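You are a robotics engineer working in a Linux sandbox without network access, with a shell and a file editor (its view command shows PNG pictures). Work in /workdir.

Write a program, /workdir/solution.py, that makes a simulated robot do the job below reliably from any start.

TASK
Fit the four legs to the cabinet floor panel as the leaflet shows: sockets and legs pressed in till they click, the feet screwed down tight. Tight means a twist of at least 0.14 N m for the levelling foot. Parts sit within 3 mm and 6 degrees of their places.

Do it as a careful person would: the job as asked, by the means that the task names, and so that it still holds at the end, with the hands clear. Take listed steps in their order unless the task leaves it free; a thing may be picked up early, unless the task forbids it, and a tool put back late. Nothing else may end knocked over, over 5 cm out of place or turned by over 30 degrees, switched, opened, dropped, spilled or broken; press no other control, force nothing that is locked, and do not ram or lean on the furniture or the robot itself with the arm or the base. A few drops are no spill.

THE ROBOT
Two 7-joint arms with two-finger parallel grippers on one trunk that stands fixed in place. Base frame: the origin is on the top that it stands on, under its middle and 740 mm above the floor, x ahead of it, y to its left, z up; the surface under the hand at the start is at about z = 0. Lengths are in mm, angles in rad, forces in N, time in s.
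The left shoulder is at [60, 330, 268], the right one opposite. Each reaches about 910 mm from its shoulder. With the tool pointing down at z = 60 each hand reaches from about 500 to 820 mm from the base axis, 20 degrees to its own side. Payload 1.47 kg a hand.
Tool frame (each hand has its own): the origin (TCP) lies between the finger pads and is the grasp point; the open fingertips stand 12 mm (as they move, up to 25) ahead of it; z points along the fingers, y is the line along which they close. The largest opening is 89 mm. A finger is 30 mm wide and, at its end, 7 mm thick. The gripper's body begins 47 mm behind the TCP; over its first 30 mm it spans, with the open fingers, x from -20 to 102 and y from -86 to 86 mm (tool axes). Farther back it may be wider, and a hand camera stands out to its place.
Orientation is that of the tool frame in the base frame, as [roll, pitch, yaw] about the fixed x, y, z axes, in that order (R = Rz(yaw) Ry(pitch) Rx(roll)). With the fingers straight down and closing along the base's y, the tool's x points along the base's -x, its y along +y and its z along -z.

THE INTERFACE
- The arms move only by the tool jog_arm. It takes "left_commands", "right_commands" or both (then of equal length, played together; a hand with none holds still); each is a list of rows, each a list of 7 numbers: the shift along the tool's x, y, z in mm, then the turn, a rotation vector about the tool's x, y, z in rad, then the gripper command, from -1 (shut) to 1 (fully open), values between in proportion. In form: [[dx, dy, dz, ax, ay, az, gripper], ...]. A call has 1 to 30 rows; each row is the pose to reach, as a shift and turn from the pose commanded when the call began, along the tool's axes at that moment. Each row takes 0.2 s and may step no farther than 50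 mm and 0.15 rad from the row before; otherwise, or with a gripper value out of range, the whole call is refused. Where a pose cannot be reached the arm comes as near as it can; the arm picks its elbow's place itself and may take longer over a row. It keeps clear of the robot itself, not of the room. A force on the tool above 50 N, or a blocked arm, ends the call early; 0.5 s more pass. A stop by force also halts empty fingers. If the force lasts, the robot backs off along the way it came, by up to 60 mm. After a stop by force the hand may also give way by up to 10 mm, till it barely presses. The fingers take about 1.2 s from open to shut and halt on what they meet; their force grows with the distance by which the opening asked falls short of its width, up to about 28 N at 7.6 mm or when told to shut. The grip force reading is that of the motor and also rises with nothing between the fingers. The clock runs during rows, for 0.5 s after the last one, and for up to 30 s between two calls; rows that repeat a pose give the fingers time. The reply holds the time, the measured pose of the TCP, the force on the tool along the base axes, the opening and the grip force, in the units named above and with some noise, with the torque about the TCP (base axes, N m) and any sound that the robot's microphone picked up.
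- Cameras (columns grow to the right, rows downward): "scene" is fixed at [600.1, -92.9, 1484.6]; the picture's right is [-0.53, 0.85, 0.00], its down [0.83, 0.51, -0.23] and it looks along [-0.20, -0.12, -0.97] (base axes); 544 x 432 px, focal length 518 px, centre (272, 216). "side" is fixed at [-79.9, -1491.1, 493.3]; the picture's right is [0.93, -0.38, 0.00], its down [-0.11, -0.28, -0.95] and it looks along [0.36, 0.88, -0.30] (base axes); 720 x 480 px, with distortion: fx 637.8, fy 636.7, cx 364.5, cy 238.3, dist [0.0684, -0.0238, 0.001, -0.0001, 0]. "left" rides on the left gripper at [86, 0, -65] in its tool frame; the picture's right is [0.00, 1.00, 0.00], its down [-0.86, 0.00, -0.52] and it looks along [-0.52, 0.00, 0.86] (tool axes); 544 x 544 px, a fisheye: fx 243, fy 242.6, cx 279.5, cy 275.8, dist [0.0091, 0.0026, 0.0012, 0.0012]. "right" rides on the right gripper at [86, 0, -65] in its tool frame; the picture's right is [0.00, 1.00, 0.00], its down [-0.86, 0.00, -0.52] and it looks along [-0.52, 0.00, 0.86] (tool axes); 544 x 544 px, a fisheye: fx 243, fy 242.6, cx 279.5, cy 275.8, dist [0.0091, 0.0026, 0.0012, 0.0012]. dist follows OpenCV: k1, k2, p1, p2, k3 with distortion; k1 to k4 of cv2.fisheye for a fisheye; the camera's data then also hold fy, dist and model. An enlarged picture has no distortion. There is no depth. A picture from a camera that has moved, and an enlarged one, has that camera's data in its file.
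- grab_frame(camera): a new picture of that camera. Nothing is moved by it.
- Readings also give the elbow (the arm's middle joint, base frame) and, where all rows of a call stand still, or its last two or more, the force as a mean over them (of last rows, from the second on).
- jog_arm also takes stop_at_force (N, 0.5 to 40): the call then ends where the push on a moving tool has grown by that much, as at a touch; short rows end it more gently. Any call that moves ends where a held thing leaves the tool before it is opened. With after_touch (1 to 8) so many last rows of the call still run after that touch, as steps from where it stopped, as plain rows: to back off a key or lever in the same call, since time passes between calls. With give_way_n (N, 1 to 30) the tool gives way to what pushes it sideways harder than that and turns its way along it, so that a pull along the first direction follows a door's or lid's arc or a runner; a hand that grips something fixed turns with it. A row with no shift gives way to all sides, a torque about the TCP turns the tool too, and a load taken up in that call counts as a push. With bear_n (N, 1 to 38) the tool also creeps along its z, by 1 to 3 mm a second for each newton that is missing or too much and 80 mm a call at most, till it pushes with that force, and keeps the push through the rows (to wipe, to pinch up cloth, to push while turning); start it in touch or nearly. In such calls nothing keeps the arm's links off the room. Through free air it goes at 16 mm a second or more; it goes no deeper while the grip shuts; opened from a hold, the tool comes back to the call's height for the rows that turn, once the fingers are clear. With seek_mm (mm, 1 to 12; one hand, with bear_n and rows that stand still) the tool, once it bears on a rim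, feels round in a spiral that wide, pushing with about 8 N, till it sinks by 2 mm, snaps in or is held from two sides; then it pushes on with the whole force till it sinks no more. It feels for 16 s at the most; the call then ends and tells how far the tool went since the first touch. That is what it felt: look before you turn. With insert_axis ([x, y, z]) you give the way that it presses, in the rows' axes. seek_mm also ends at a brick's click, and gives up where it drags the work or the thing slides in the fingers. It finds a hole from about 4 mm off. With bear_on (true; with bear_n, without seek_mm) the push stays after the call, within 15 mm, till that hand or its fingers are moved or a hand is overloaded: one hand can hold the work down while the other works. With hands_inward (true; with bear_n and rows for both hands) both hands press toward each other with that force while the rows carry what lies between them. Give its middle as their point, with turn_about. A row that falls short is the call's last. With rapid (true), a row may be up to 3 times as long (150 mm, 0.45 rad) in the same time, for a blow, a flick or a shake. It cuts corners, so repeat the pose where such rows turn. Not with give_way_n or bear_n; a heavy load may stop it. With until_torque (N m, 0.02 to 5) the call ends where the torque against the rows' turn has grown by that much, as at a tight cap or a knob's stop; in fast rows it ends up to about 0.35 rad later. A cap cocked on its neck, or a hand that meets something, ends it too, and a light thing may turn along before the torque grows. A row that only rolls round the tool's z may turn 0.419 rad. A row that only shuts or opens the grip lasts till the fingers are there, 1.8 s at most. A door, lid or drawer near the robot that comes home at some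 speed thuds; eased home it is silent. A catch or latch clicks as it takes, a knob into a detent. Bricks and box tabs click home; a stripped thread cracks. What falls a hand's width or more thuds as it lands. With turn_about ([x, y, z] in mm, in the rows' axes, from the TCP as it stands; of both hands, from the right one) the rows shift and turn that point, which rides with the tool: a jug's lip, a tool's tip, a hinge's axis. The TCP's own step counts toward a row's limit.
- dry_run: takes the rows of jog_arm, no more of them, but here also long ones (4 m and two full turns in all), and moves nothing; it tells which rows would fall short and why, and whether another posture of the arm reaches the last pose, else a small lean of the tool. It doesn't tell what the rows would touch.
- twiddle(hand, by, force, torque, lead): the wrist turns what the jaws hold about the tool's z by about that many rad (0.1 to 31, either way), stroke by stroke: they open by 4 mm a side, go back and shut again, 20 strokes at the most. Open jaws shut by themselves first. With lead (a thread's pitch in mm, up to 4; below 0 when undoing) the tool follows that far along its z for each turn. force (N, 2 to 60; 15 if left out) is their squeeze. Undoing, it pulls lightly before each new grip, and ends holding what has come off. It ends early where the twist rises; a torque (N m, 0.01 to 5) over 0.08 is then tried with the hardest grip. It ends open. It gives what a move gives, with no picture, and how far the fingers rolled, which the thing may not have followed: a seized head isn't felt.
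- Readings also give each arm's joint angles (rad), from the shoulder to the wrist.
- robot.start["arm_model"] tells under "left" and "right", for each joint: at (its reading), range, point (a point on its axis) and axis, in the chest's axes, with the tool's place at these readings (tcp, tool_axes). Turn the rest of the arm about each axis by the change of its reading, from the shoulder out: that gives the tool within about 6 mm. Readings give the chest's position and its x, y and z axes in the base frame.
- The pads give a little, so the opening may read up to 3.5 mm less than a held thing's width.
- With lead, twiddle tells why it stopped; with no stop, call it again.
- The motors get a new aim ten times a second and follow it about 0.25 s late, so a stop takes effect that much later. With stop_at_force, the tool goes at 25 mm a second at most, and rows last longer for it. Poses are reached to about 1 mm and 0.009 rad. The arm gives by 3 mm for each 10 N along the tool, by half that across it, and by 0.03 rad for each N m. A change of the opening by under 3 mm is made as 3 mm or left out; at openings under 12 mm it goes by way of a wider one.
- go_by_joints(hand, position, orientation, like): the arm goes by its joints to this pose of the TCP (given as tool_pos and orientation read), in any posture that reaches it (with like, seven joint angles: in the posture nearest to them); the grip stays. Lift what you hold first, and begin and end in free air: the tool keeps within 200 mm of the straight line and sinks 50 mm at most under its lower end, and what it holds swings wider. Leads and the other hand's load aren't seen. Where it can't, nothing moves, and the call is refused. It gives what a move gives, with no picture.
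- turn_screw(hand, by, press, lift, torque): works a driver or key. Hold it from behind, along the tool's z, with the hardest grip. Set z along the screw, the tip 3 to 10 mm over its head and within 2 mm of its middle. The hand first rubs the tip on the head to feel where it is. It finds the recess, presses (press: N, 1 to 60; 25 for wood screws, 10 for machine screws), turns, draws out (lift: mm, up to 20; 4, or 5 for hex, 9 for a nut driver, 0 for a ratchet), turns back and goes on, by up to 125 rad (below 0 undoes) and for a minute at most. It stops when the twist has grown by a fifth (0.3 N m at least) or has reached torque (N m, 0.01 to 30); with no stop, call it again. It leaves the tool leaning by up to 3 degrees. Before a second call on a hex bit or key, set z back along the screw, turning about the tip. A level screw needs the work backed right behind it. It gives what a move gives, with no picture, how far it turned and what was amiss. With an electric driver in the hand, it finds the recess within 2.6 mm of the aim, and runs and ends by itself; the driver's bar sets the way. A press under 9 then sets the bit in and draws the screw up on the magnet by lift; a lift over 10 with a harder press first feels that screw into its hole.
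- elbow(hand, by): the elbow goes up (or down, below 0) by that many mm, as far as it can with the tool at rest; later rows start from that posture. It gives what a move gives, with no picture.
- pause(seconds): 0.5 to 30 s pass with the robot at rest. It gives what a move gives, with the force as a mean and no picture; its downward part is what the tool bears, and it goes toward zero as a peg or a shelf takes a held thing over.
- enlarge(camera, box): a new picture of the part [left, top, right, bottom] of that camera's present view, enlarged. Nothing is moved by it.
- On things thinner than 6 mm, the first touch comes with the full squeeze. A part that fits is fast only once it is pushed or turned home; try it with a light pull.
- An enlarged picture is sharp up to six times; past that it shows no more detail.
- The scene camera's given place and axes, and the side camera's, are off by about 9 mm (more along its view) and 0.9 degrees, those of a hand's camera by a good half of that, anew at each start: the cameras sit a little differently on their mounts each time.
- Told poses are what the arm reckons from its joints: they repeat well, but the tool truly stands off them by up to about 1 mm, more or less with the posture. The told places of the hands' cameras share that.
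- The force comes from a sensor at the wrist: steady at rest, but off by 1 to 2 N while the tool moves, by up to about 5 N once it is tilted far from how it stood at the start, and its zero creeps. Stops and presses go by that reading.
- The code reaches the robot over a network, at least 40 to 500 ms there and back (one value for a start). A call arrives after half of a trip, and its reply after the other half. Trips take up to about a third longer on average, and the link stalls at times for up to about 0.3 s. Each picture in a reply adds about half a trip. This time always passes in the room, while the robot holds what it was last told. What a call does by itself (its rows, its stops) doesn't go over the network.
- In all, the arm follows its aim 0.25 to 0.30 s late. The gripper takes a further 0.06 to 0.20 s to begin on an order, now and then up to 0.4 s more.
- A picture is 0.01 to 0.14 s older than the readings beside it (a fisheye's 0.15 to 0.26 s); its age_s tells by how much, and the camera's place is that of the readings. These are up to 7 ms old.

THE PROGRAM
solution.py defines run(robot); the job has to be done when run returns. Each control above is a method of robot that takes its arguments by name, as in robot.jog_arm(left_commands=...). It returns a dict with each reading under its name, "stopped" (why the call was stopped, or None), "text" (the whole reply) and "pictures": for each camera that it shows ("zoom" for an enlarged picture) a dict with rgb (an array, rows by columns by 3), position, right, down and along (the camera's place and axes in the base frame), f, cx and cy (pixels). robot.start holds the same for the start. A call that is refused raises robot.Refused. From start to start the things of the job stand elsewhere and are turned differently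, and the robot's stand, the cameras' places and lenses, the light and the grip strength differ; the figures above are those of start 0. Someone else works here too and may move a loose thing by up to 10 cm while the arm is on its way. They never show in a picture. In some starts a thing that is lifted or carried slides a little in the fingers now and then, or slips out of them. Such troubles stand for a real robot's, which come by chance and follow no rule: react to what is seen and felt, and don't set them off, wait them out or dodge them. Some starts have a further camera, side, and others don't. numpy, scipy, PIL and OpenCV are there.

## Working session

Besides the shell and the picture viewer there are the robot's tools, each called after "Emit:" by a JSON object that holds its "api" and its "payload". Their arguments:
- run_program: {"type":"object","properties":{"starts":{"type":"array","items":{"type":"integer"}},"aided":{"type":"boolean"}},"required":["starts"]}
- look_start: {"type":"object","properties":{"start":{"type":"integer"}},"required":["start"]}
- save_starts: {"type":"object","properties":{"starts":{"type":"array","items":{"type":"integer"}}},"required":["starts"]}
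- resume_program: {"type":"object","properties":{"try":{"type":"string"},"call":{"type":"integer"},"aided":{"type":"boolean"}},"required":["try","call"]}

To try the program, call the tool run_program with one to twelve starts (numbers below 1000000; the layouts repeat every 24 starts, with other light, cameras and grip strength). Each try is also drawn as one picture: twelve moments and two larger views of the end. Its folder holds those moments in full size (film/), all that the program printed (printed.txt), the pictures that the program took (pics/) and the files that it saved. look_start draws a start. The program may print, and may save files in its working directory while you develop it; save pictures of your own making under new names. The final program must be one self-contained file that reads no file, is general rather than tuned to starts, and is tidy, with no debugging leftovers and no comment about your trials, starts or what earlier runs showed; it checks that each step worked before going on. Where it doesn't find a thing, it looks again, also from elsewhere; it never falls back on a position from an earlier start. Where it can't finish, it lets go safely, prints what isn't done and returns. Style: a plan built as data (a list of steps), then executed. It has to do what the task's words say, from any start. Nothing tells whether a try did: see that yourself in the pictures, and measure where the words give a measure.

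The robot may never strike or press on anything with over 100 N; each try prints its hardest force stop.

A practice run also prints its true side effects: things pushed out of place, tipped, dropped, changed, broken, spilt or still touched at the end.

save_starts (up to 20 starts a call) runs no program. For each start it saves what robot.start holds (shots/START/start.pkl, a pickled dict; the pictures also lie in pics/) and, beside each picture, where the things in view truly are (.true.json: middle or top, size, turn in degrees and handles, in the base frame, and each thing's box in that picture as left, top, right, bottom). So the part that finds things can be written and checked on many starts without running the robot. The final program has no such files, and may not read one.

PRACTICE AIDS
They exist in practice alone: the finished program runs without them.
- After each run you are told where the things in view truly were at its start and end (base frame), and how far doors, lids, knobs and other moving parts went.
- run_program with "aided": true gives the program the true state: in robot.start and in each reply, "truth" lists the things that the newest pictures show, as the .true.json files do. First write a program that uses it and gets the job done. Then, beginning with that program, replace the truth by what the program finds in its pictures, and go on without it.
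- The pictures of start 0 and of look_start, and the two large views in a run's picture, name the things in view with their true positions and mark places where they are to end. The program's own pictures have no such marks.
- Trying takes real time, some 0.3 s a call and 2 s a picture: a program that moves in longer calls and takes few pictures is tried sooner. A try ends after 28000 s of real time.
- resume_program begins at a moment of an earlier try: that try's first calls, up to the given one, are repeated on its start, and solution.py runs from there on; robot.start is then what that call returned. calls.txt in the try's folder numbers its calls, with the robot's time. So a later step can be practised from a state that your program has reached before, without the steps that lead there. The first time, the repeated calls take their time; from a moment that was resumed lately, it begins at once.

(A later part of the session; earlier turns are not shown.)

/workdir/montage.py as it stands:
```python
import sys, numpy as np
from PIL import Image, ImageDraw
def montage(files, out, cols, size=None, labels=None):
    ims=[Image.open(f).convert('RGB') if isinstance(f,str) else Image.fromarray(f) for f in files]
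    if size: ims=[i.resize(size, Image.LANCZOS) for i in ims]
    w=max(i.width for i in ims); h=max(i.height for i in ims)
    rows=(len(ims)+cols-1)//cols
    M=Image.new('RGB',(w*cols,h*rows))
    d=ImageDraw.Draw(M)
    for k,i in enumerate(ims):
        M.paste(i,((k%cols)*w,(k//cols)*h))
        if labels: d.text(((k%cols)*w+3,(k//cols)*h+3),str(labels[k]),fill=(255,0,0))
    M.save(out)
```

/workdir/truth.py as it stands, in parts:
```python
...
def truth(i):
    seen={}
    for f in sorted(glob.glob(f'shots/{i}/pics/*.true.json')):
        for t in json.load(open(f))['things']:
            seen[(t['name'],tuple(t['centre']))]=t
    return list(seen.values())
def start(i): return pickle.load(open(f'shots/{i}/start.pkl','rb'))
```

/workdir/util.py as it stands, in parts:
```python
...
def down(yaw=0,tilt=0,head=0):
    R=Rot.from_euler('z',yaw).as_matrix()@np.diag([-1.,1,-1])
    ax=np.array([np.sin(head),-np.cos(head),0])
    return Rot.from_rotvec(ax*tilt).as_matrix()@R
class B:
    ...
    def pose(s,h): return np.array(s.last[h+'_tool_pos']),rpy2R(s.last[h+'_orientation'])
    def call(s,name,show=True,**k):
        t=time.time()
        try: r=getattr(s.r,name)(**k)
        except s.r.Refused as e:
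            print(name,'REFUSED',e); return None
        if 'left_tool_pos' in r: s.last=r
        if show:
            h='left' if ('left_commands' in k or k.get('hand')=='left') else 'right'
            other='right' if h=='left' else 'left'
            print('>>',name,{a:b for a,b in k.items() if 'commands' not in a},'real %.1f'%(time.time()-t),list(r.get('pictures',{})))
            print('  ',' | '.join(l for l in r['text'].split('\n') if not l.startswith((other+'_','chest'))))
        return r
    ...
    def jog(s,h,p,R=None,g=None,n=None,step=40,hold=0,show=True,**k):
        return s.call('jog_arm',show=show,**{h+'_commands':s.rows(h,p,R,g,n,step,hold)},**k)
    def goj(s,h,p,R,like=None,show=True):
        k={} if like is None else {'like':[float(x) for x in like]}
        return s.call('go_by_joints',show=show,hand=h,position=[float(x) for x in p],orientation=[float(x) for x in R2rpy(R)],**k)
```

```bash
cd /workdir; head -16 runs/004_start0/printed.txt; python3 -c "
from montage import *
import glob
f=sorted(glob.glob('runs/004_start0/pics/0[0-9][0-9]_*.png'))
f=[x for x in f if '000_' not in x]
print(f)
montage(f,'m3.png',4)
"
```

```text
>> jog_arm {} real 0.5 []
   t: 1.0 | left_tool_pos: [387.3, -51.1, 299.7] | left_orientation: [3.142, 0.0, -3.141] | left_force: [0.2, -0.1, 0.1] | left_moment: [0.01, 0.04, 0.0] | left_gripper_width: 89.0 | left_grasp_force: 0.1 | left_joint angles: [0.766, 0.079, 0.099, 1.742, -0.007, 1.321, -2.274] | left_elbow: [111.1, 273.9, 555.9] | left joints allow a turn about the tool's z of: [0.698, -5.236]
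dict_keys(['stopped', 'text', 't', 'left_tool_pos', 'left_orientation', 'left_force', 'left_moment', 'left_gripper_width', 'left_grasp_force', 'left_joint angles', 'left_elbow', 'right_tool_pos', 'right_orientation', 'right_force', 'right_moment', 'right_gripper_width', 'right_grasp_force', 'right_joint angles', 'right_elbow', "left joints allow a turn about the tool's z of", 'chest position', 'chest axes', 'truth', 'pictures'])
>> go_by_joints {'hand': 'left', 'position': [400.0, 80.0, 150.0], 'orientation': [3.141592653589793, 0.0, 3.141592653589793]} real 1.1 []
   t: 3.3 | left_tool_pos: [400.8, 79.2, 150.5] | left_orientation: [3.142, 0.002, -3.141] | left_force: [0.1, -0.1, -0.2] | left_moment: [0.02, 0.01, 0.0] | left_gripper_width: 89.0 | left_grasp_force: 0.0 | left_joint angles: [0.908, -0.054, -0.271, 2.339, -0.021, 0.853, -2.491] | left_elbow: [92.0, 310.9, 562.9]
>> grab_frame {'camera': 'left'} real 0.8 ['left']
   taken
dict_keys(['stopped', 'text', 'taken', 'truth', 'pictures'])
>> enlarge {'camera': 'left', 'box': [200, 150, 360, 310]} real 0.6 ['zoom']
   2.97 times; it has an f, cx and cy of its own
>> go_by_joints {'hand': 'left', 'position': [429.0, 80.0, 90.0], 'orientation': [3.141592653589793, 0.0, 3.141592653589793]} real 0.6 []
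   t: 4.8 | left_tool_pos: [429.1, 79.8, 90.6] | left_orientation: [3.14, 0.002, -3.14] | left_force: [0.2, 0.6, 0.1] | left_moment: [-0.1, 0.02, 0.01] | left_gripper_width: 89.0 | left_grasp_force: 0.1 | left_joint angles: [0.745, 0.136, -0.15, 2.314, 0.03, 0.693, -2.566] | left_elbow: [132.1, 274.1, 551.1]
>> grab_frame {'camera': 'left'} real 0.6 ['left']
   taken
>> dry_run {} real 0.3 []
   left hand would fall short: row 3 (row 3: the arm would meet the robot's body; short by 68.0 mm and 0.0 rad; no clear posture reaches the last pose from here; it does with the tool turned by [-0.367, 0.367, 0.0] rad about the base axes)
['runs/004_start0/pics/003_left.png', 'runs/004_start0/pics/004_zoom.png', 'runs/004_start0/pics/006_left.png', 'runs/004_start0/pics/011_left.png', 'runs/004_start0/pics/012_zoom.png', 'runs/004_start0/pics/014_left.png', 'runs/004_start0/pics/015_zoom.png', 'runs/004_start0/pics/018_left.png', 'runs/004_start0/pics/020_right.png', 'runs/004_start0/pics/021_zoom.png', 'runs/004_start0/pics/022_zoom.png']
```

View /workdir/m3.png

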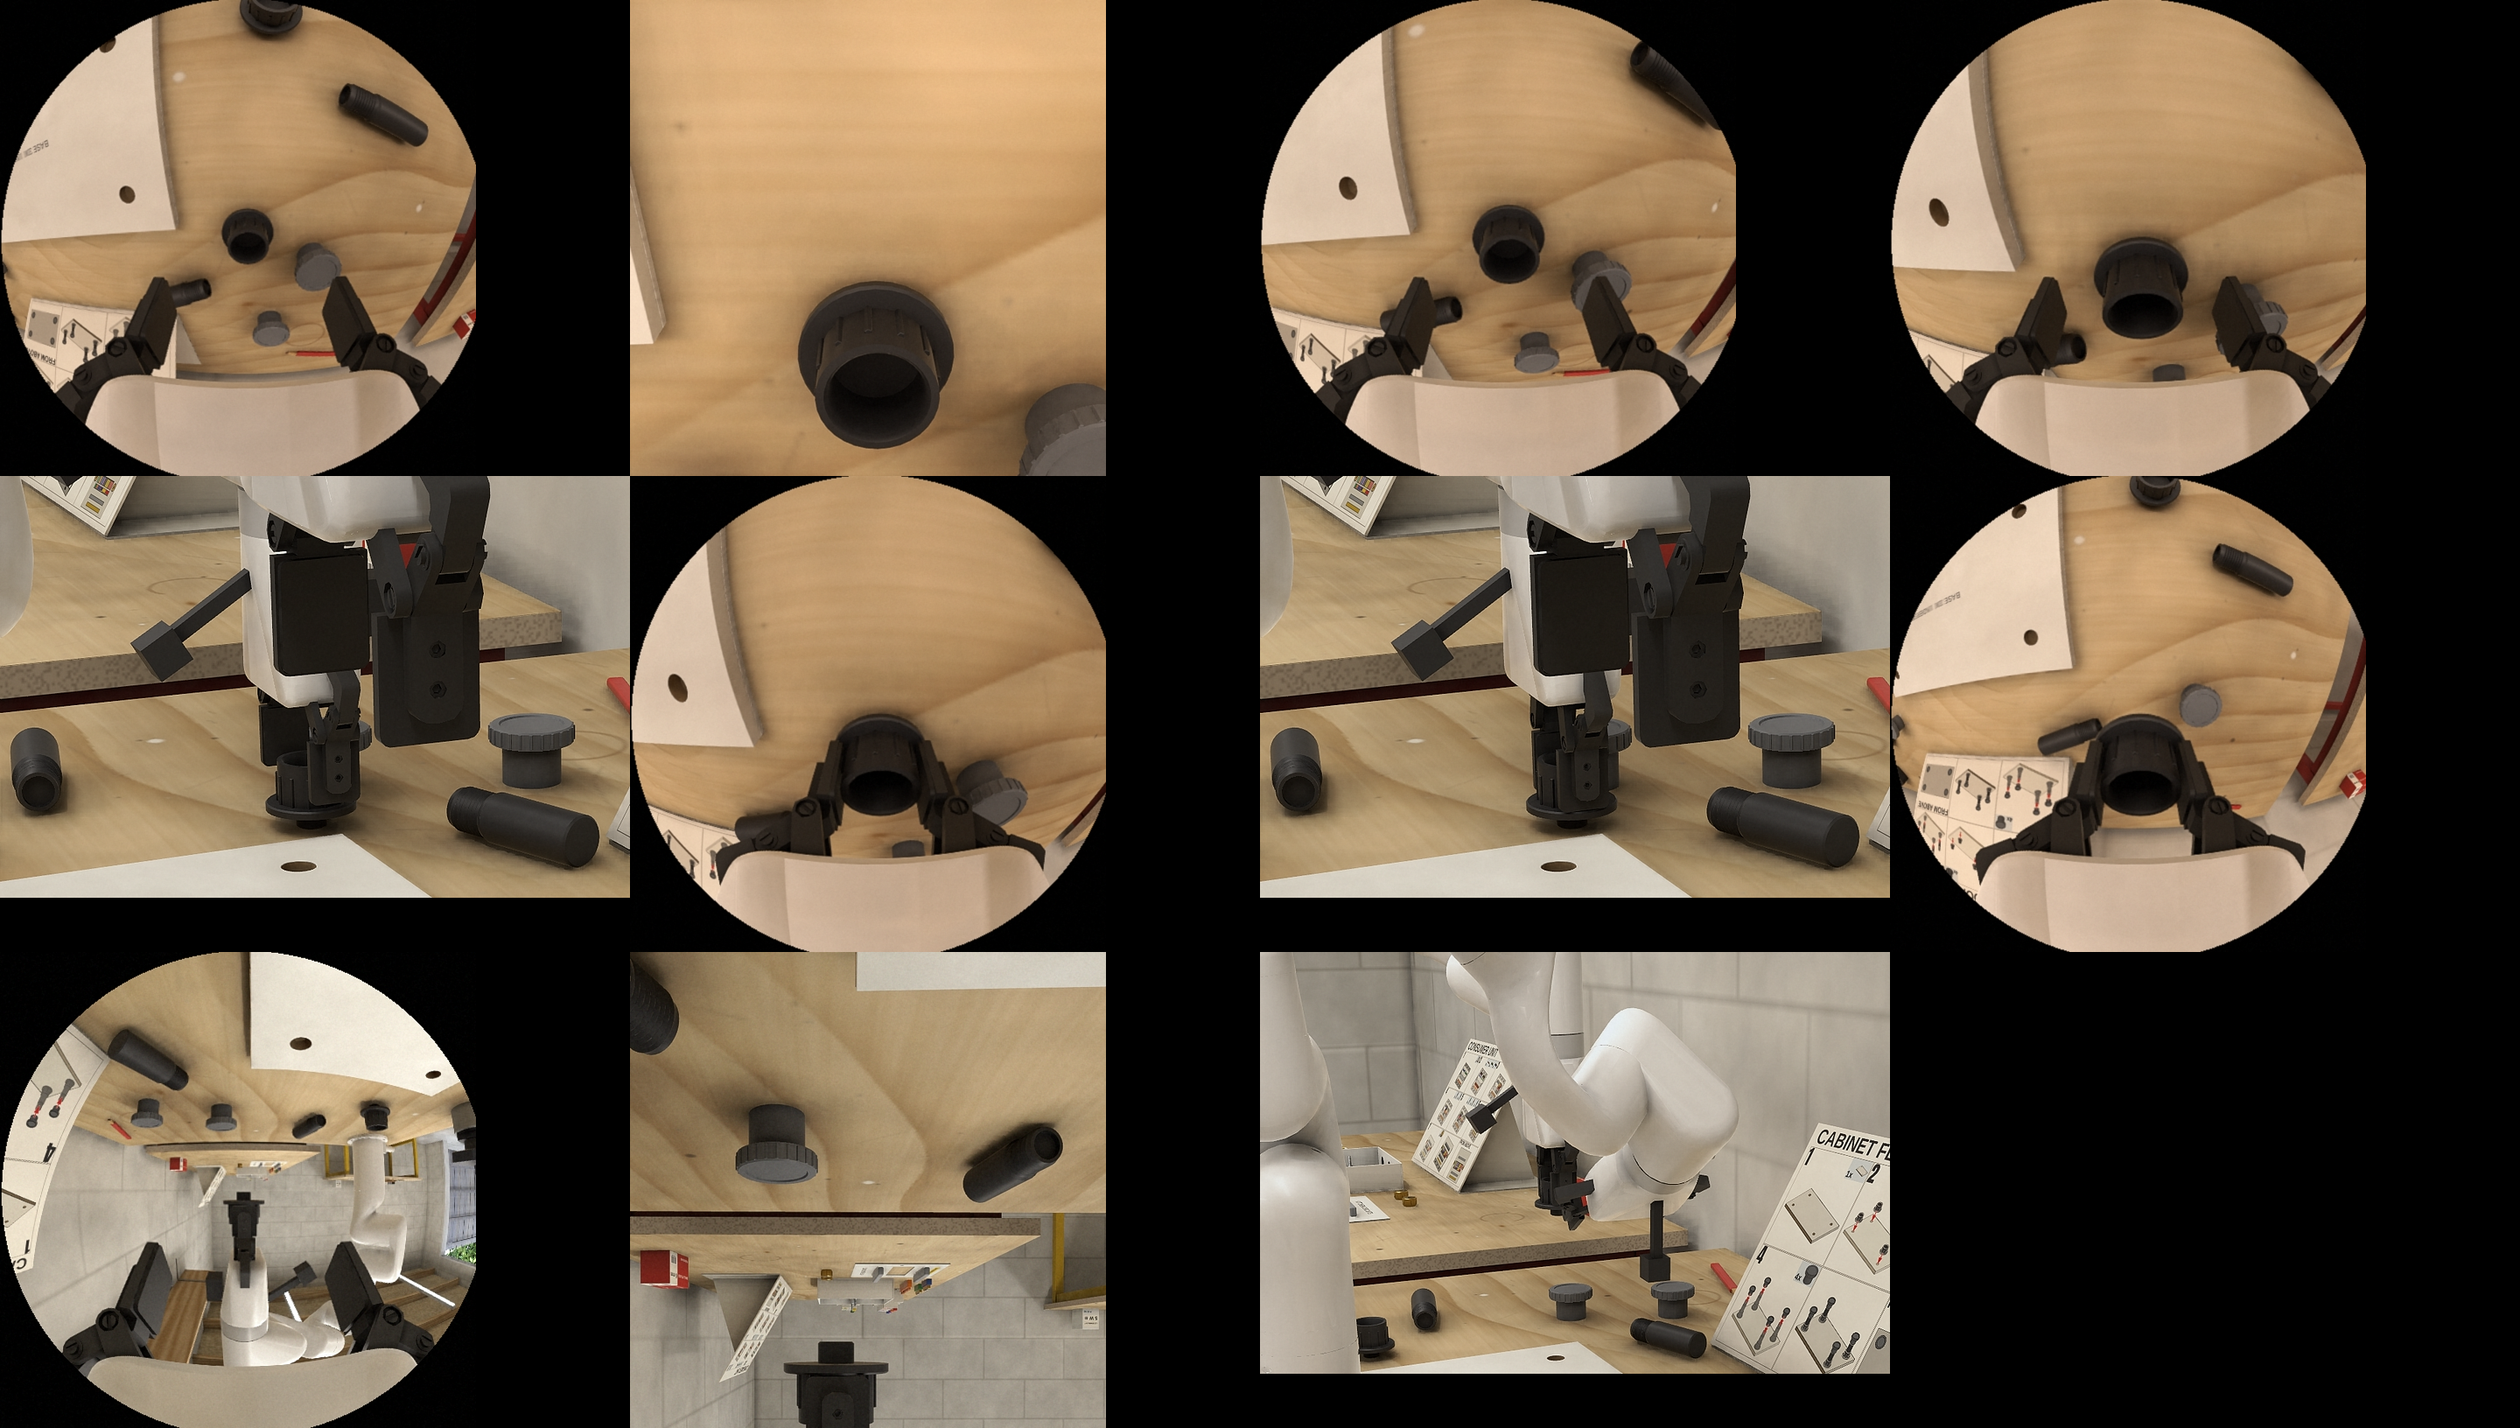

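```bash
cd /workdir; cat > cam.py <<'E'
import numpy as np, cv2, json
from PIL import Image
class Cam:
    def __init__(s,d):
        s.p=np.array(d['position'],float); s.R=np.array([d['right'],d['down'],d['along']],float)
        u,_,v=np.linalg.svd(s.R); s.R=u@v
        s.f=np.array([d['f'],d.get('fy',d['f'])]); s.c=np.array([d['cx'],d['cy']]); s.model=d.get('model'); s.k=np.array(d.get('dist',[0]*5),float)
        s.rgb=d.get('rgb')
    def proj(s,P):
        c=(np.asarray(P,float)-s.p)@s.R.T
        if s.model=='fisheye':
            r=np.hypot(c[...,0],c[...,1])+1e-9; th=np.arctan2(r,c[...,2]); t2=th*th
            td=th*(1+t2*(s.k[0]+t2*(s.k[1]+t2*(s.k[2]+t2*s.k[3]))))
            xy=c[...,:2]*(td/r)[...,None]
        else:
            xy=c[...,:2]/c[...,2:]
            if s.model=='radial':
                x,y=xy[...,0],xy[...,1];r2=x*x+y*y;k=s.k;g=1+r2*(k[0]+r2*(k[1]+r2*k[4]))
                xy=np.stack([x*g+2*k[2]*x*y+k[3]*(r2+2*x*x),y*g+k[2]*(r2+2*y*y)+2*k[3]*x*y],-1)
        return xy*s.f+s.c
    def ray(s,uv):
        xy=(np.asarray(uv,float)-s.c)/s.f
        if s.model=='fisheye':
            td=np.hypot(xy[...,0],xy[...,1])+1e-9; th=td.copy()
            for _ in range(6):
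                t2=th*th; th=td/(1+t2*(s.k[0]+t2*(s.k[1]+t2*(s.k[2]+t2*s.k[3]))))
            c=np.concatenate([xy*(np.sin(th)/td)[...,None],np.cos(th)[...,None]],-1)
        else:
            c=np.concatenate([xy,np.ones(xy.shape[:-1]+(1,))],-1); c/=np.linalg.norm(c,axis=-1,keepdims=True)
        return c@s.R
    def plane(s,uv,z):
        d=s.ray(uv); return s.p+d*((z-s.p[2])/d[...,2])[...,None]
def load(f):
    d=json.load(open(f.replace('.png','.json'))); d['rgb']=np.array(Image.open(f).convert('RGB')); return Cam(d)
E
python3 - <<'E'
from cam import *; from truth import *
res=[]
for i in range(40):
    s=start(i); p=[t for t in truth(i) if 'panel' in t['name']][0]
    a=np.radians(p['yaw']);u=np.array([np.cos(a),np.sin(a),0]);v=np.array([-u[1],u[0],0]);c=np.array(p['centre'])+[0,0,9]
    for cn in('left','right'):
        C=Cam(s['pictures'][cn])
        X,Y=np.meshgrid(np.arange(-260,260,.5),np.arange(-170,170,.5))
        uv=C.proj(c+X[...,None]*u+Y[...,None]*v).astype(np.float32)
        im=cv2.remap(C.rgb,uv[...,0],uv[...,1],cv2.INTER_LINEAR).astype(float).mean(2)
        H=[]
        for sx in(-1,1):
            for sy in(-1,1):
                m=(abs(X-sx*185)<30)&(abs(Y-sy*92)<30)
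                g=im[m];hi=np.median(g);lo=np.percentile(g,3)
                d=m&(im<(hi+lo)/2)
                if hi>120 and lo<hi*.6 and 250<d.sum()/4<480: H.append((X[d].mean(),Y[d].mean(),np.sqrt(d.sum()/4/np.pi)*2))
        if len(H)==4:
            H=np.array(H);print(i,cn,np.round([np.linalg.norm(H[0,:2]-H[2,:2]),np.linalg.norm(H[1,:2]-H[3,:2]),np.linalg.norm(H[0,:2]-H[1,:2]),np.linalg.norm(H[2,:2]-H[3,:2])],1),H[:,2].mean().round(1),H[:,:2].mean(0).round(1))
E
```

```text
0 left [344.3 344.5 166.7 166.8] 19.6 [-5.  -1.1]
2 left [350.5 350.8 172.  171. ] 20.0 [-1.3 -0.4]
3 left [343.6 344.9 167.5 167.5] 18.7 [ 1.1 -1.5]
4 right [351.9 351.9 170.6 170.6] 19.2 [-4.1  2.4]
5 right [352.1 352.3 170.8 171.1] 19.3 [-0.1  1.4]
9 left [357.2 357.2 173.1 175.4] 19.6 [  3.8 -14.2]
10 left [347.9 347.6 168.5 168.7] 20.1 [ 7.4 -5.4]
12 left [353.9 353.2 171.9 171.9] 19.2 [-2.7 -7.2]
13 left [354.2 353.5 170.9 172.1] 20.1 [-1.1 -2.7]
14 right [355.4 354.6 172.4 170.7] 20.0 [-9.9  0.7]
15 left [350.3 350.5 170.  171.3] 19.6 [2.8 9.6]
18 left [348.4 348.3 168.3 169.2] 19.8 [-0.5 -6.2]
20 left [354.2 355.7 172.3 170.7] 19.9 [-6.3  6. ]
21 left [371.7 371.3 178.2 180.4] 19.6 [21.3 -1.4]
22 left [355.9 356.3 172.9 172.5] 20.2 [ 0.4 -0.4]
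23 left [352.8 350.  169.4 171.2] 19.4 [ 2.  -9.3]
23 right [356.9 347.1 179.6 170.9] 20.3 [-6.5  0. ]
26 left [347.8 341.4 166.2 165.8] 19.3 [-6.  -4.9]
27 left [352.4 352.5 171.7 171.2] 19.3 [0.2 5. ]
28 right [340.9 340.  164.8 165.7] 18.5 [5.5 0.6]
29 right [352.8 348.6 179.3 172.6] 20.2 [-1.3 -9.9]
31 right [348.2 347.2 168.5 168.4] 18.9 [ 2.2 -0.1]
33 left [354.9 354.1 172.7 172. ] 19.5 [ 2.3 -0.7]
34 right [353.8 353.3 171.6 172.5] 20.0 [3.5 1.4]
35 left [358.7 355.6 173.5 172.8] 20.6 [-0.2 -5.7]
35 right [350.9 352.8 171.1 171.8] 20.0 [-3.9  6.5]
36 right [356.2 358.9 175.  174.2] 20.0 [-5.4  5.7]
37 left [346.7 347.2 168.  168.6] 19.0 [-5.  -4.5]
38 left [362.5 361.8 173.4 175.3] 20.2 [16.5 -4.3]
38 right [348.1 347.3 168.6 169.2] 19.9 [ 3.4 -5. ]
39 right [340.2 341.5 166.8 165.7] 19.6 [0.7 3.8]
```

```bash
cd /workdir; sed -i "s/if not l.startswith((other+'_','chest'))))/if not l.startswith((other+'_','chest')) and 'joint' not in l[:14] and 'elbow' not in l[:12]).replace(h+'_',''))/" util.py; cat util.py > solution.py; cat >> solution.py <<'E'
def tr(r,name,near):
    T=[t for t in r.get('truth',[]) if name in t['name'] and np.linalg.norm(np.array(t['centre'][:2])-near[:2])<40]
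    print('   truth',[(t['name'],t['centre'],t['tilt'],t['yaw'],t['foot_top_z']) for t in T])
def run(robot):
    b=B(robot)
    H=np.array([379.3,-52.1,18])
    b.goj('right',[100,-700,350],down(0),show=False)
    b.goj('left',[429,80,120],down(0),show=False)
    b.jog('left',[429,80,44],show=False)
    b.jog('left',[429,80,44],g=-1)
    b.jog('left',[429,80,90],show=False)
    b.jog('left',[H[0],H[1],90],show=False)
    b.jog('left',[H[0],H[1],68],hold=2)
    b.call('grab_frame',camera='left',show=False)
    b.jog('left',[H[0],H[1],40],stop_at_force=5)
    p,R=b.pose('left')
    r=b.call('jog_arm',left_commands=[[0,0,0,0,0,0,-1]]*3,bear_n=38,seek_mm=5)
    b.call('pause',seconds=0.5)
    tr(b.call('grab_frame',camera='left',show=False),'',H)
    b.call('enlarge',camera='side',box=[260,150,380,260],show=False)
    b.jog('left',[H[0],H[1],b.pose('left')[0][2]],g=1)
    b.jog('left',[H[0],H[1],150],show=False)
    tr(b.call('grab_frame',camera='left',show=False),'',H)
    # leg
    c=np.array([286,223,16.5]);ya=np.radians(-102);a=np.array([np.cos(ya),np.sin(ya),0]);Z=np.array([0,0,1.])
    t=np.radians(40)
    z=-np.cos(t)*Z-np.sin(t)*a; x=np.sin(t)*Z-np.cos(t)*a; R=np.array([x,np.cross(z,x),z]).T
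    g=c+a*5; tcp=g-z*17
    b.goj('left',tcp-z*60+Z*60,R)
    b.call('grab_frame',camera='left',show=False)
    b.jog('left',tcp-z*40,R,g=0.3,show=False)
    b.jog('left',tcp,R,stop_at_force=8)
    b.jog('left',tcp,R,g=-1)
    b.call('grab_frame',camera='left',show=False)
    b.call('enlarge',camera='side',box=[200,150,320,260],show=False)
    p0,R0=b.pose('left')
    bot=R0.T@(c-a*52.5-p0); al=R0.T@a; print(bot,al)
    b.jog('left',tcp+Z*150,R)
    # upright: hand comes from the shoulder's side
    hd=np.array([H[0]-60,H[1]-330,0]);hd/=np.linalg.norm(hd)
    z=-np.sin(t)*Z+np.cos(t)*hd; x=-np.cos(t)*Z-np.sin(t)*hd; R=np.array([x,np.cross(z,x),z]).T
    print(R@al)
    top=np.array([H[0],H[1],50.])
    b.goj('left',top+Z*60-R@bot,R)
    b.jog('left',top+Z*6-R@bot,R,hold=2)
    b.call('grab_frame',camera='left',show=False)
    b.call('enlarge',camera='side',box=[260,150,380,260],show=False)
    b.jog('left',top-Z*30-R@bot,R,stop_at_force=5)
    r=b.call('jog_arm',left_commands=[[0,0,0,0,0,0,-1]]*3,bear_n=38,seek_mm=5,insert_axis=[float(v) for v in -al])
    b.call('pause',seconds=0.5)
    tr(b.call('grab_frame',camera='left',show=False),'',H)
    b.call('enlarge',camera='side',box=[260,150,380,260],show=False)
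    p,R=b.pose('left')
    b.jog('left',p,g=1)
    b.jog('left',p-R[:,2]*50+Z*60,show=False)
    tr(b.call('grab_frame',camera='left',show=False),'',H)
    # foot
    b.goj('left',[470,164,150],down(0),show=False)
    b.jog('left',[470,164,40],show=False)
    b.jog('left',[470,164,40],g=-1)
    b.call('grab_frame',camera='left',show=False)
    b.jog('left',[470,164,200],show=False)
    b.jog('left',[H[0],H[1],200],show=False)
    b.jog('left',[H[0],H[1],180],hold=2)
    b.call('grab_frame',camera='left',show=False)
    b.call('enlarge',camera='side',box=[260,130,380,260],show=False)
    b.jog('left',[H[0],H[1],140],stop_at_force=4)
    tr(b.call('grab_frame',camera='left',show=False),'',H)
    b.call('enlarge',camera='side',box=[260,130,380,260],show=False)
    b.call('twiddle',hand='left',by=25,force=20,torque=0.2,lead=3)
    tr(b.call('grab_frame',camera='left',show=False),'',H)
    b.call('enlarge',camera='side',box=[260,130,380,260],show=False)
E
```

```text
(no output)
```

Emit:
{"api": "run_program", "payload": {"starts": [0], "aided": true}}

```text
start 0: the program ran to its end; ended at 128 s after 51 calls; force stops 0; side effects: none; picture: runs/005_start0/film.png
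truly, at the start (base frame, mm): cabinet floor panel middle [300.0, -231.0, 9.0], turned -88.0 degrees; corner socket middle [192.0, 101.0, 22.0], turned -10.0 degrees; threaded leg middle [531.0, -22.0, 16.0], turned 112.0 degrees; levelling foot middle [598.0, 118.0, 20.0], turned -113.0 degrees; corner socket middle [357.0, -729.0, 22.0], turned -16.0 degrees; threaded leg middle [63.0, -476.0, 16.0], turned -128.0 degrees; levelling foot middle [246.0, -553.0, 20.0], turned 96.0 degrees; corner socket middle [429.0, 80.0, 22.0], turned -22.0 degrees; threaded leg middle [286.0, 223.0, 16.0], turned -102.0 degrees; levelling foot middle [470.0, 164.0, 20.0], turned -5.0 degrees; corner socket middle [568.0, -645.0, 22.0], turned 138.0 degrees; threaded leg middle [36.0, -587.0, 16.0], turned 146.0 degrees; levelling foot middle [516.0, -521.0, 20.0], turned -93.0 degrees; leaflet middle [692.0, -237.0, 133.0], turned -86.0 degrees
truly, at the end (base frame, mm): cabinet floor panel middle [301.0, -230.0, 9.0], turned -88.0 degrees; corner socket middle [192.0, 101.0, 22.0], turned -10.0 degrees; threaded leg middle [531.0, -22.0, 16.0], turned 112.0 degrees; levelling foot middle [598.0, 118.0, 20.0], turned -113.0 degrees; corner socket middle [357.0, -729.0, 22.0], turned -16.0 degrees; threaded leg middle [63.0, -476.0, 16.0], turned -128.0 degrees; levelling foot middle [246.0, -553.0, 20.0], turned 96.0 degrees; corner socket middle [378.0, -51.0, 28.0], turned -22.0 degrees; threaded leg middle [378.0, -51.0, 76.0], turned 130.0 degrees; levelling foot middle [378.0, -51.0, 122.0], turned -67.0 degrees; corner socket middle [568.0, -645.0, 22.0], turned 138.0 degrees; threaded leg middle [36.0, -587.0, 16.0], turned 146.0 degrees; levelling foot middle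 [516.0, -521.0, 20.0], turned -93.0 degrees; leaflet middle [692.0, -237.0, 133.0], turned -86.0 degrees
 1.1, -25.9] | heard: snap | stopped in row 3 (left hand): it sank and bears again, or is held from two sides; the commanded pose is now the measured one
>> pause {'seconds': 0.5} real 1.0 []
   t: 47.0 | tool_pos: [101.5, -700.0, 349.6] | orientation: [3.142, 0.0, 3.141] | force: [0.1, 0.2, -0.4] | mean force: [0.06, 0.1, -0.5] | moment: [-0.04, 0.02, 0.0] | gripper_width: 89.0 | grasp_force: 0.2
   truth [('corner socket', [378.0, -51.0, 28.0], 0, -22.0, [6.0, 50.0]), ('threaded leg', [378.0, -51.0, 76.0], 0, 130.0, [23.0, 128.0])]
>> jog_arm {} real 1.2 []
   t: 49.2 | tool_pos: [369.5, -40.7, 90.7] | orientation: [-3.129, 0.913, 2.273] | force: [-0.7, 0.9, 0.5] | mean force: [-1.14, 1.05, 0.36] | moment: [0.04, -0.01, 0.03] | gripper_width: 89.0 | grasp_force: 0.2
   truth [('corner socket', [378.0, -51.0, 28.0], 0, -22.0, [6.0, 50.0]), ('threaded leg', [378.0, -51.0, 76.0], 0, 130.0, [23.0, 128.0])]
>> jog_arm {} real 1.5 []
   t: 56.5 | tool_pos: [469.7, 164.0, 40.1] | orientation: [-3.14, 0.0, 3.14] | force: [0.4, 0.1, 0.4] | moment: [-0.02, 0.06, 0.0] | gripper_width: 57.0 | grasp_force: 27.3
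>> jog_arm {} real 1.0 []
   t: 61.4 | tool_pos: [378.9, -52.4, 180.0] | orientation: [-3.14, -0.002, 3.14] | force: [0.2, 0.5, -0.2] | mean force: [0.43, 0.19, -0.69] | moment: [-0.08, 0.03, 0.01] | gripper_width: 57.0 | grasp_force: 26.8
>> jog_arm {'stop_at_force': 4} real 1.2 []
   t: 63.2 | tool_pos: [378.4, -51.9, 166.7] | orientation: [-3.14, 0.0, 3.14] | force: [0.5, 0.3, -0.3] | moment: [-0.05, 0.07, 0.0] | gripper_width: 57.0 | grasp_force: 27.2 | stopped in row 2 (left hand): the force on the tool changed by as much as was asked; the commanded pose now lies on the row's line, as far along as the tool got
   truth [('corner socket', [378.0, -51.0, 28.0], 0, -22.0, [6.0, 50.0]), ('threaded leg', [378.0, -51.0, 76.0], 0, 130.0, [23.0, 128.0]), ('levelling foot', [379.0, -52.0, 146.0], 0, -5.0, [126.0, 166.0])]
>> twiddle {'hand': 'left', 'by': 25, 'force': 20, 'torque': 0.2, 'lead': 3} real 46.3 []
   t: 128.1 | tool_pos: [378.2, -51.2, 159.6] | orientation: [3.128, -0.005, -1.065] | force: [0.4, 0.4, -0.1] | mean force: [0.24, 0.32, -0.22] | moment: [-0.07, 0.06, 0.01] | gripper_width: 70.7 | grasp_force: 0.1 | fingers rolled: 19.897 | strokes: 7
   truth [('corner socket', [378.0, -51.0, 28.0], 0, -22.0, [6.0, 50.0]), ('threaded leg', [378.0, -51.0, 76.0], 0, 130.0, [23.0, 128.0]), ('levelling foot', [378.0, -51.0, 122.0], 0, -67.0, [102.0, 142.0])]
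```

```bash
cd /workdir; cut -c1-520 runs/005_start0/printed.txt | head -32; tail -4 runs/005_start0/printed.txt | cut -c1-900; python3 -c "
from montage import *
import glob
f=sorted(glob.glob('runs/005_start0/pics/0[0-9][0-9]_*.png'))
f=[x for x in f if '000_' not in x]
montage(f,'m3.png',5,size=(400,360),labels=[x[-12:] for x in f])
"
```

```text
>> jog_arm {} real 1.5 []
   t: 6.8 | tool_pos: [428.5, 80.3, 43.6] | orientation: [3.142, 0.0, -3.14] | force: [0.1, 0.0, -0.2] | moment: [0.0, -0.01, 0.0] | gripper_width: 42.2 | grasp_force: 27.2
>> jog_arm {} real 1.0 []
   t: 10.6 | tool_pos: [379.2, -51.6, 68.0] | orientation: [3.142, -0.002, -3.14] | force: [-0.1, -0.1, -0.2] | mean force: [0.25, 0.15, -0.71] | moment: [0.01, -0.02, 0.0] | gripper_width: 42.2 | grasp_force: 27.0
>> jog_arm {'stop_at_force': 5} real 1.1 []
   t: 12.2 | tool_pos: [379.6, -52.6, 61.5] | orientation: [3.142, 0.0, -3.14] | force: [0.0, 0.2, 0.1] | moment: [-0.01, 0.01, 0.0] | gripper_width: 42.2 | grasp_force: 27.1 | stopped in row 1 (left hand): the force on the tool changed by as much as was asked; the commanded pose now lies on the row's line, as far along as the tool got
>> jog_arm {'bear_n': 38, 'seek_mm': 5} real 7.8 []
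   t: 20.0 | tool_pos: [375.6, -50.8, 47.3] | orientation: [3.14, -0.003, 3.142] | force: [-1.9, 1.0, -3.4] | mean force: [-0.81, 1.38, 8.24] | moment: [-0.15, 0.01, 0.08] | gripper_width: 41.9 | grasp_force: 26.7 | the left tool went since the first touch: [-4.6, 3.0, -14.1] | heard: snap | stopped in row 3 (left hand): it sank and bears again, or is held from two sides; the commanded pose is now the measured one
>> pause {'seconds': 0.5} real 1.3 []
   t: 21.1 | tool_pos: [101.5, -700.0, 349.6] | orientation: [3.142, 0.0, 3.141] | force: [0.0, 0.1, -0.5] | mean force: [-0.01, 0.19, -0.37] | moment: [-0.01, 0.0, 0.0] | gripper_width: 89.0 | grasp_force: 0.0
   truth [('corner socket', [378.0, -51.0, 28.0], 0, -22.0, [6.0, 50.0])]
>> jog_arm {} real 0.9 []
   t: 22.8 | tool_pos: [379.3, -52.4, 50.4] | orientation: [-3.136, 0.004, 3.136] | force: [0.2, 0.2, -0.1] | moment: [-0.03, 0.04, 0.01] | gripper_width: 89.0 | grasp_force: 0.1
   truth [('corner socket', [378.0, -52.0, 28.0], 0, -22.0, [6.0, 50.0])]
>> go_by_joints {'hand': 'left', 'position': [274.6699260208803, 169.6961928152154, 135.4854221201613], 'orientation': [-3.1415926535897927, -0.6981317007977317, 1.3613568165555772]} real 2.7 []
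   t: 29.7 | tool_pos: [274.3, 169.6, 135.5] | orientation: [3.14, -0.698, 1.363] | force: [1.6, 1.1, 2.3] | moment: [-0.36, 0.2, 0.15] | gripper_width: 89.0 | grasp_force: 0.0
>> jog_arm {'stop_at_force': 8} real 1.1 []
   t: 33.1 | tool_pos: [282.3, 206.9, 29.7] | orientation: [3.14, -0.698, 1.361] | force: [1.6, 1.3, 2.5] | moment: [-0.4, 0.21, 0.15] | gripper_width: 57.9 | grasp_force: 0.0
>> jog_arm {} real 0.8 []
   t: 34.5 | tool_pos: [283.2, 207.8, 29.6] | orientation: [-3.142, -0.698, 1.361] | force: [1.6, 0.9, 2.7] | moment: [-0.35, 0.22, 0.17] | gripper_width: 32.6 | grasp_force: 27.6
[43.63915445 -0.46756729 53.70656559] [-7.66129043e-01  6.18612621e-04 -6.42686476e-01]
>> jog_arm {} real 1.3 []
   t: 36.2 | tool_pos: [282.1, 207.6, 178.8] | orientation: [3.141, -0.696, 1.361] | force: [2.1, 1.2, 1.9] | moment: [-0.38, 0.25, 0.19] | gripper_width: 32.6 | grasp_force: 28.1
[5.59239421e-04 2.95496282e-04 9.99999800e-01]
>> go_by_joints {'hand': 'left', 'position': [371.26449425864683, -41.75489738778371, 177.95144669022852], 'orientation': [3.141592653589793, 0.8726646259971647, 2.2668973853111574]} real 2.8 []
   t: 39.4 | tool_pos: [371.1, -42.2, 177.9] | orientation: [-3.14, 0.867, 2.269] | force: [-0.8, 0.7, 0.0] | moment: [0.04, -0.03, 0.05] | gripper_width: 32.6 | grasp_force: 27.9
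>> jog_arm {} real 1.2 []
   t: 40.8 | tool_pos: [371.9, -40.6, 123.6] | orientation: [-3.138, 0.876, 2.27] | force: [-0.7, 0.9, 0.1] | mean force: [-0.73, 0.51, -0.25] | moment: [0.03, -0.01, 0.03] | gripper_width: 32.6 | grasp_force: 27.9
>> jog_arm {'stop_at_force': 5} real 1.1 []
   t: 42.4 | tool_pos: [371.3, -42.6, 117.0] | orientation: [-3.138, 0.876, 2.27] | force: [-1.0, 1.2, 0.6] | moment: [0.0, -0.02, 0.03] | gripper_width: 32.3 | grasp_force: 28.2 | stopped in row 1 (left hand): the force on the tool changed by as much as was asked; the commanded pose now lies on the row's line, as far along as the tool got
>> jog_arm {'bear_n': 38, 'seek_mm': 5, 'insert_axis': [0.7661290433451101, -0.0006186126209217879, 0.6426864758663678]} real 3.5 []
   t: 45.9 | tool_pos: [369.3, -40.7, 90.5] | orientation: [-3.131, 0.911, 2.27] | force: [-2.9, 1.7, 1.2] | mean force: [-3.58, 2.34, 10.44] | moment: [-0.04, -0.03, 0.05] | gripper_width: 32.3 | grasp_force: 27.9 | the left tool went since the first touch: [-2.1, 1.1, -25.9] | heard: snap | stopped in row 3 (left hand): it sank and bears again, or is held from two sides; the commanded pose is now the measured one
   truth [('corner socket', [378.0, -51.0, 28.0], 0, -22.0, [6.0, 50.0]), ('threaded leg', [378.0, -51.0, 76.0], 0, 130.0, [23.0, 128.0]), ('levelling foot', [379.0, -52.0, 146.0], 0, -5.0, [126.0, 166.0])]
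>> twiddle {'hand': 'left', 'by': 25, 'force': 20, 'torque': 0.2, 'lead': 3} real 46.3 []
   t: 128.1 | tool_pos: [378.2, -51.2, 159.6] | orientation: [3.128, -0.005, -1.065] | force: [0.4, 0.4, -0.1] | mean force: [0.24, 0.32, -0.22] | moment: [-0.07, 0.06, 0.01] | gripper_width: 70.7 | grasp_force: 0.1 | fingers rolled: 19.897 | strokes: 7
   truth [('corner socket', [378.0, -51.0, 28.0], 0, -22.0, [6.0, 50.0]), ('threaded leg', [378.0, -51.0, 76.0], 0, 130.0, [23.0, 128.0]), ('levelling foot', [378.0, -51.0, 122.0], 0, -67.0, [102.0, 142.0])]
```

View /workdir/m3.png

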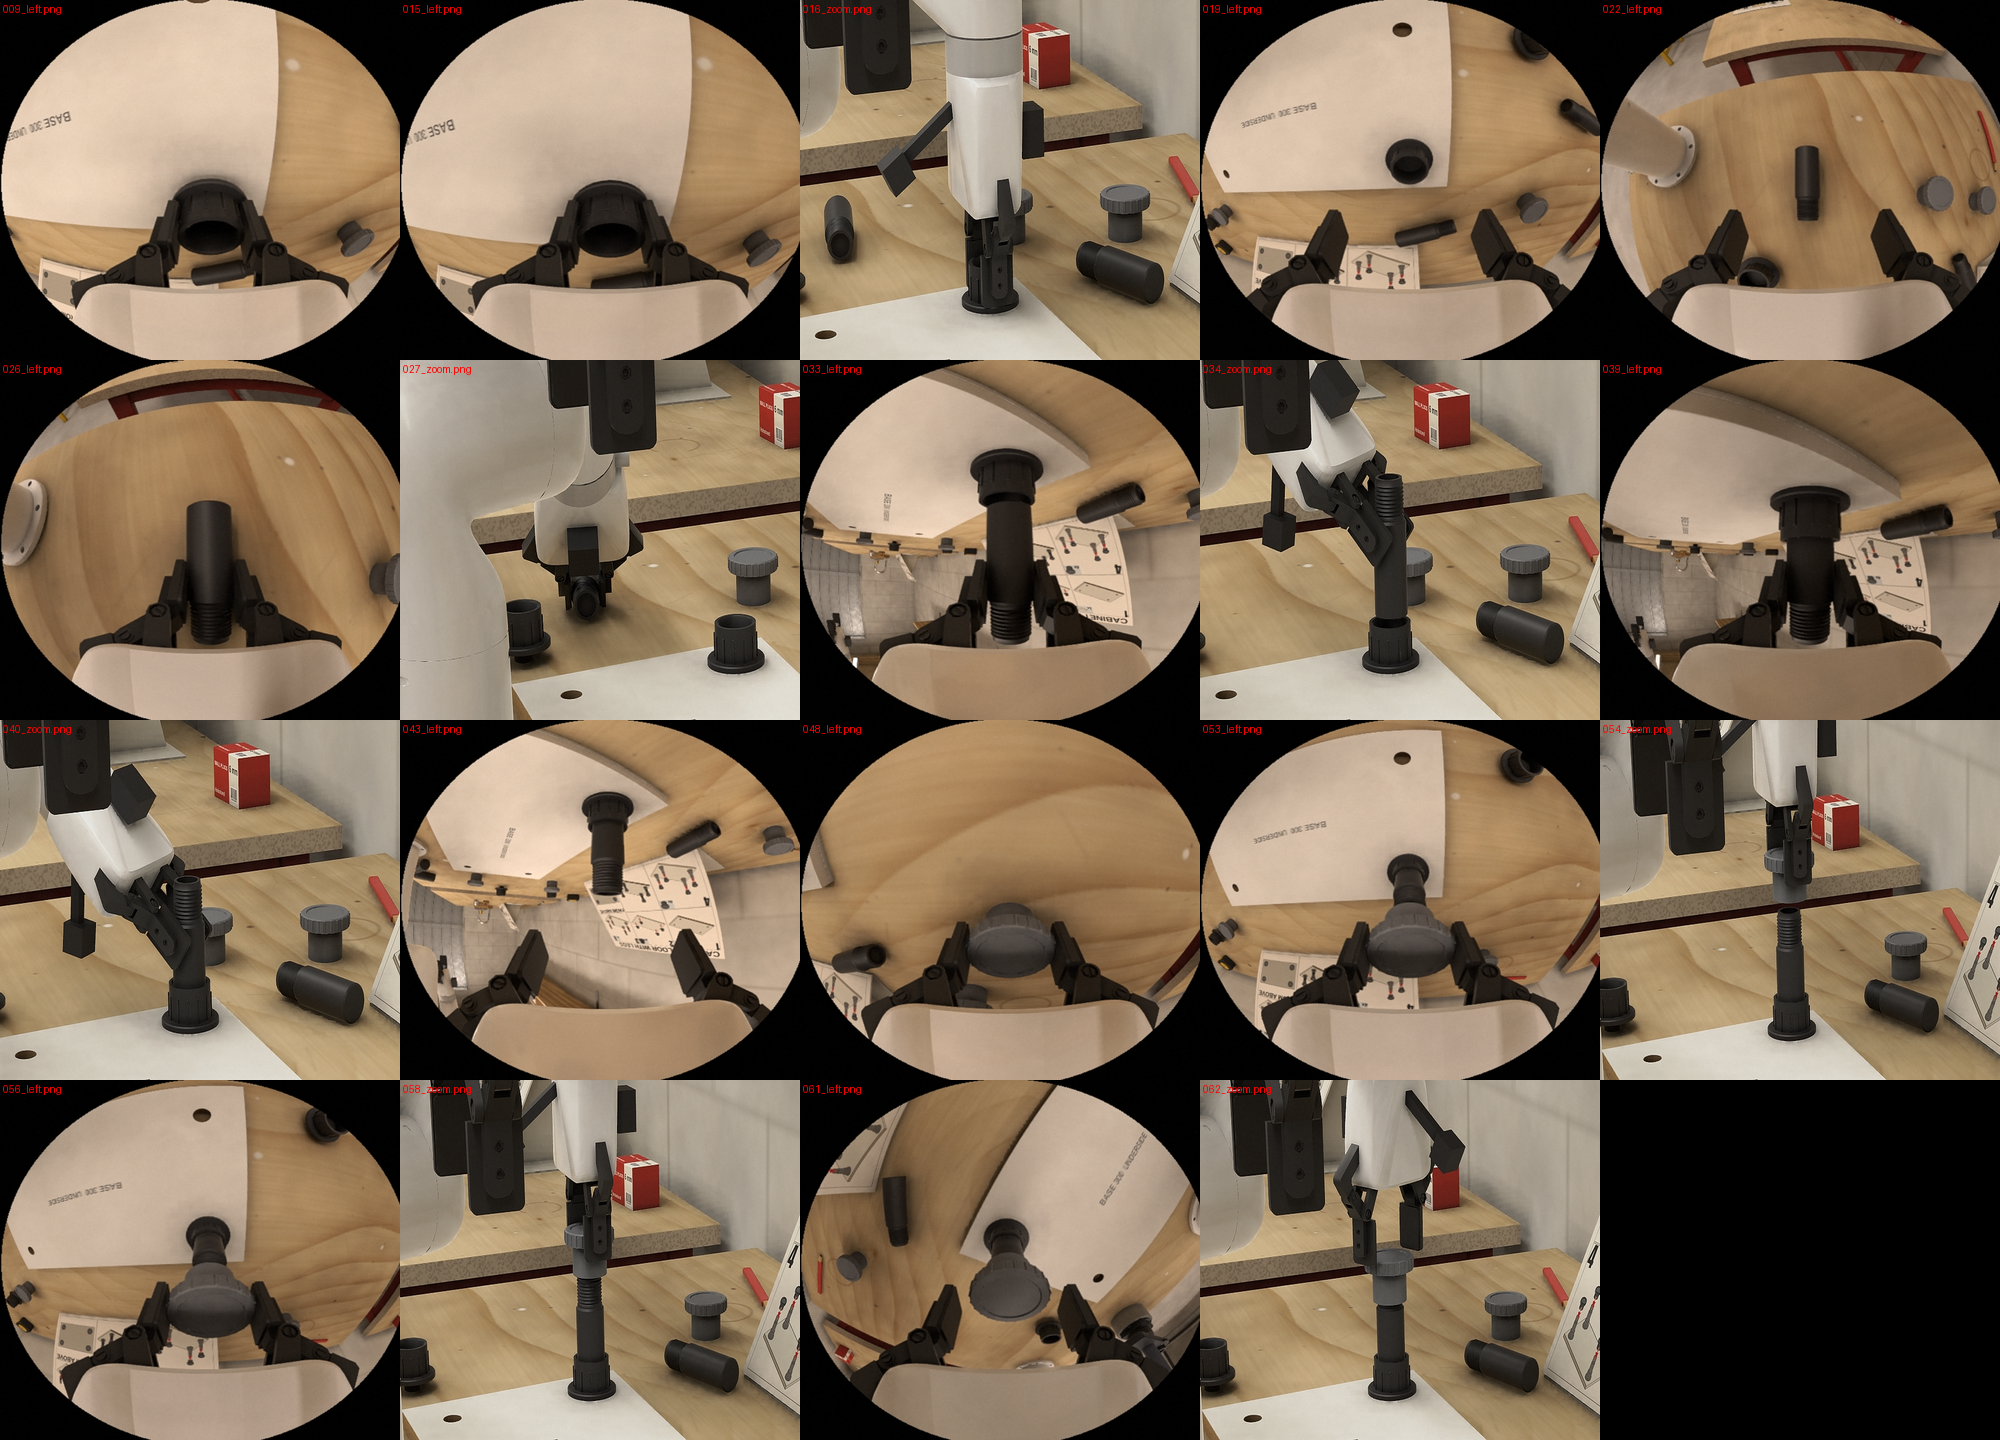

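```bash
cd /workdir; tail -10 runs/005_start0/calls.txt; cat util.py > solution.py; cat >> solution.py <<'E'
def tr(r,name,near):
    T=[t for t in r.get('truth',[]) if name in t['name'] and np.linalg.norm(np.array(t['centre'][:2])-near[:2])<40]
    print('   truth',[(t['centre'],t['tilt'],t['yaw']) for t in T])
def run(robot):
    b=B(robot); b.g['left']=-1
    H=np.array([378,-51.3,18])
    look=lambda: tr(b.call('grab_frame',camera='left',show=False),'foot',H)
    r=b.call('jog_arm',left_commands=[[0,0,0,0,0,0,-1]]*3,bear_n=10,seek_mm=4)
    look()
    b.call('enlarge',camera='side',box=[260,130,380,260],show=False)
    for s in range(3):
        for k in range(3):
            r=b.call('jog_arm',left_commands=[[0,0,0,0,0,0.3*i,-1] for i in range(1,6)],bear_n=5,until_torque=0.2)
            look()
            if r['stopped']: return
        b.call('jog_arm',left_commands=[[0,0,0,0,0,0,0.6]],show=False)
        look()
        b.call('jog_arm',left_commands=[[0,0,0,0,0,-0.3*i,0.6] for i in range(1,11)],show=False)
        b.call('jog_arm',left_commands=[[0,0,0,0,0,-0.3*i,0.6] for i in range(1,6)],show=False)
        b.call('jog_arm',left_commands=[[0,0,0,0,0,0,-1]])
E
```

```text
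42 60.1 s jog_arm
43 61.4 s jog_arm
44 61.5 s grab_frame
45 61.6 s enlarge
46 63.2 s jog_arm
47 63.4 s grab_frame
48 63.5 s enlarge
49 128.1 s twiddle
50 128.2 s grab_frame
51 128.4 s enlarge
```

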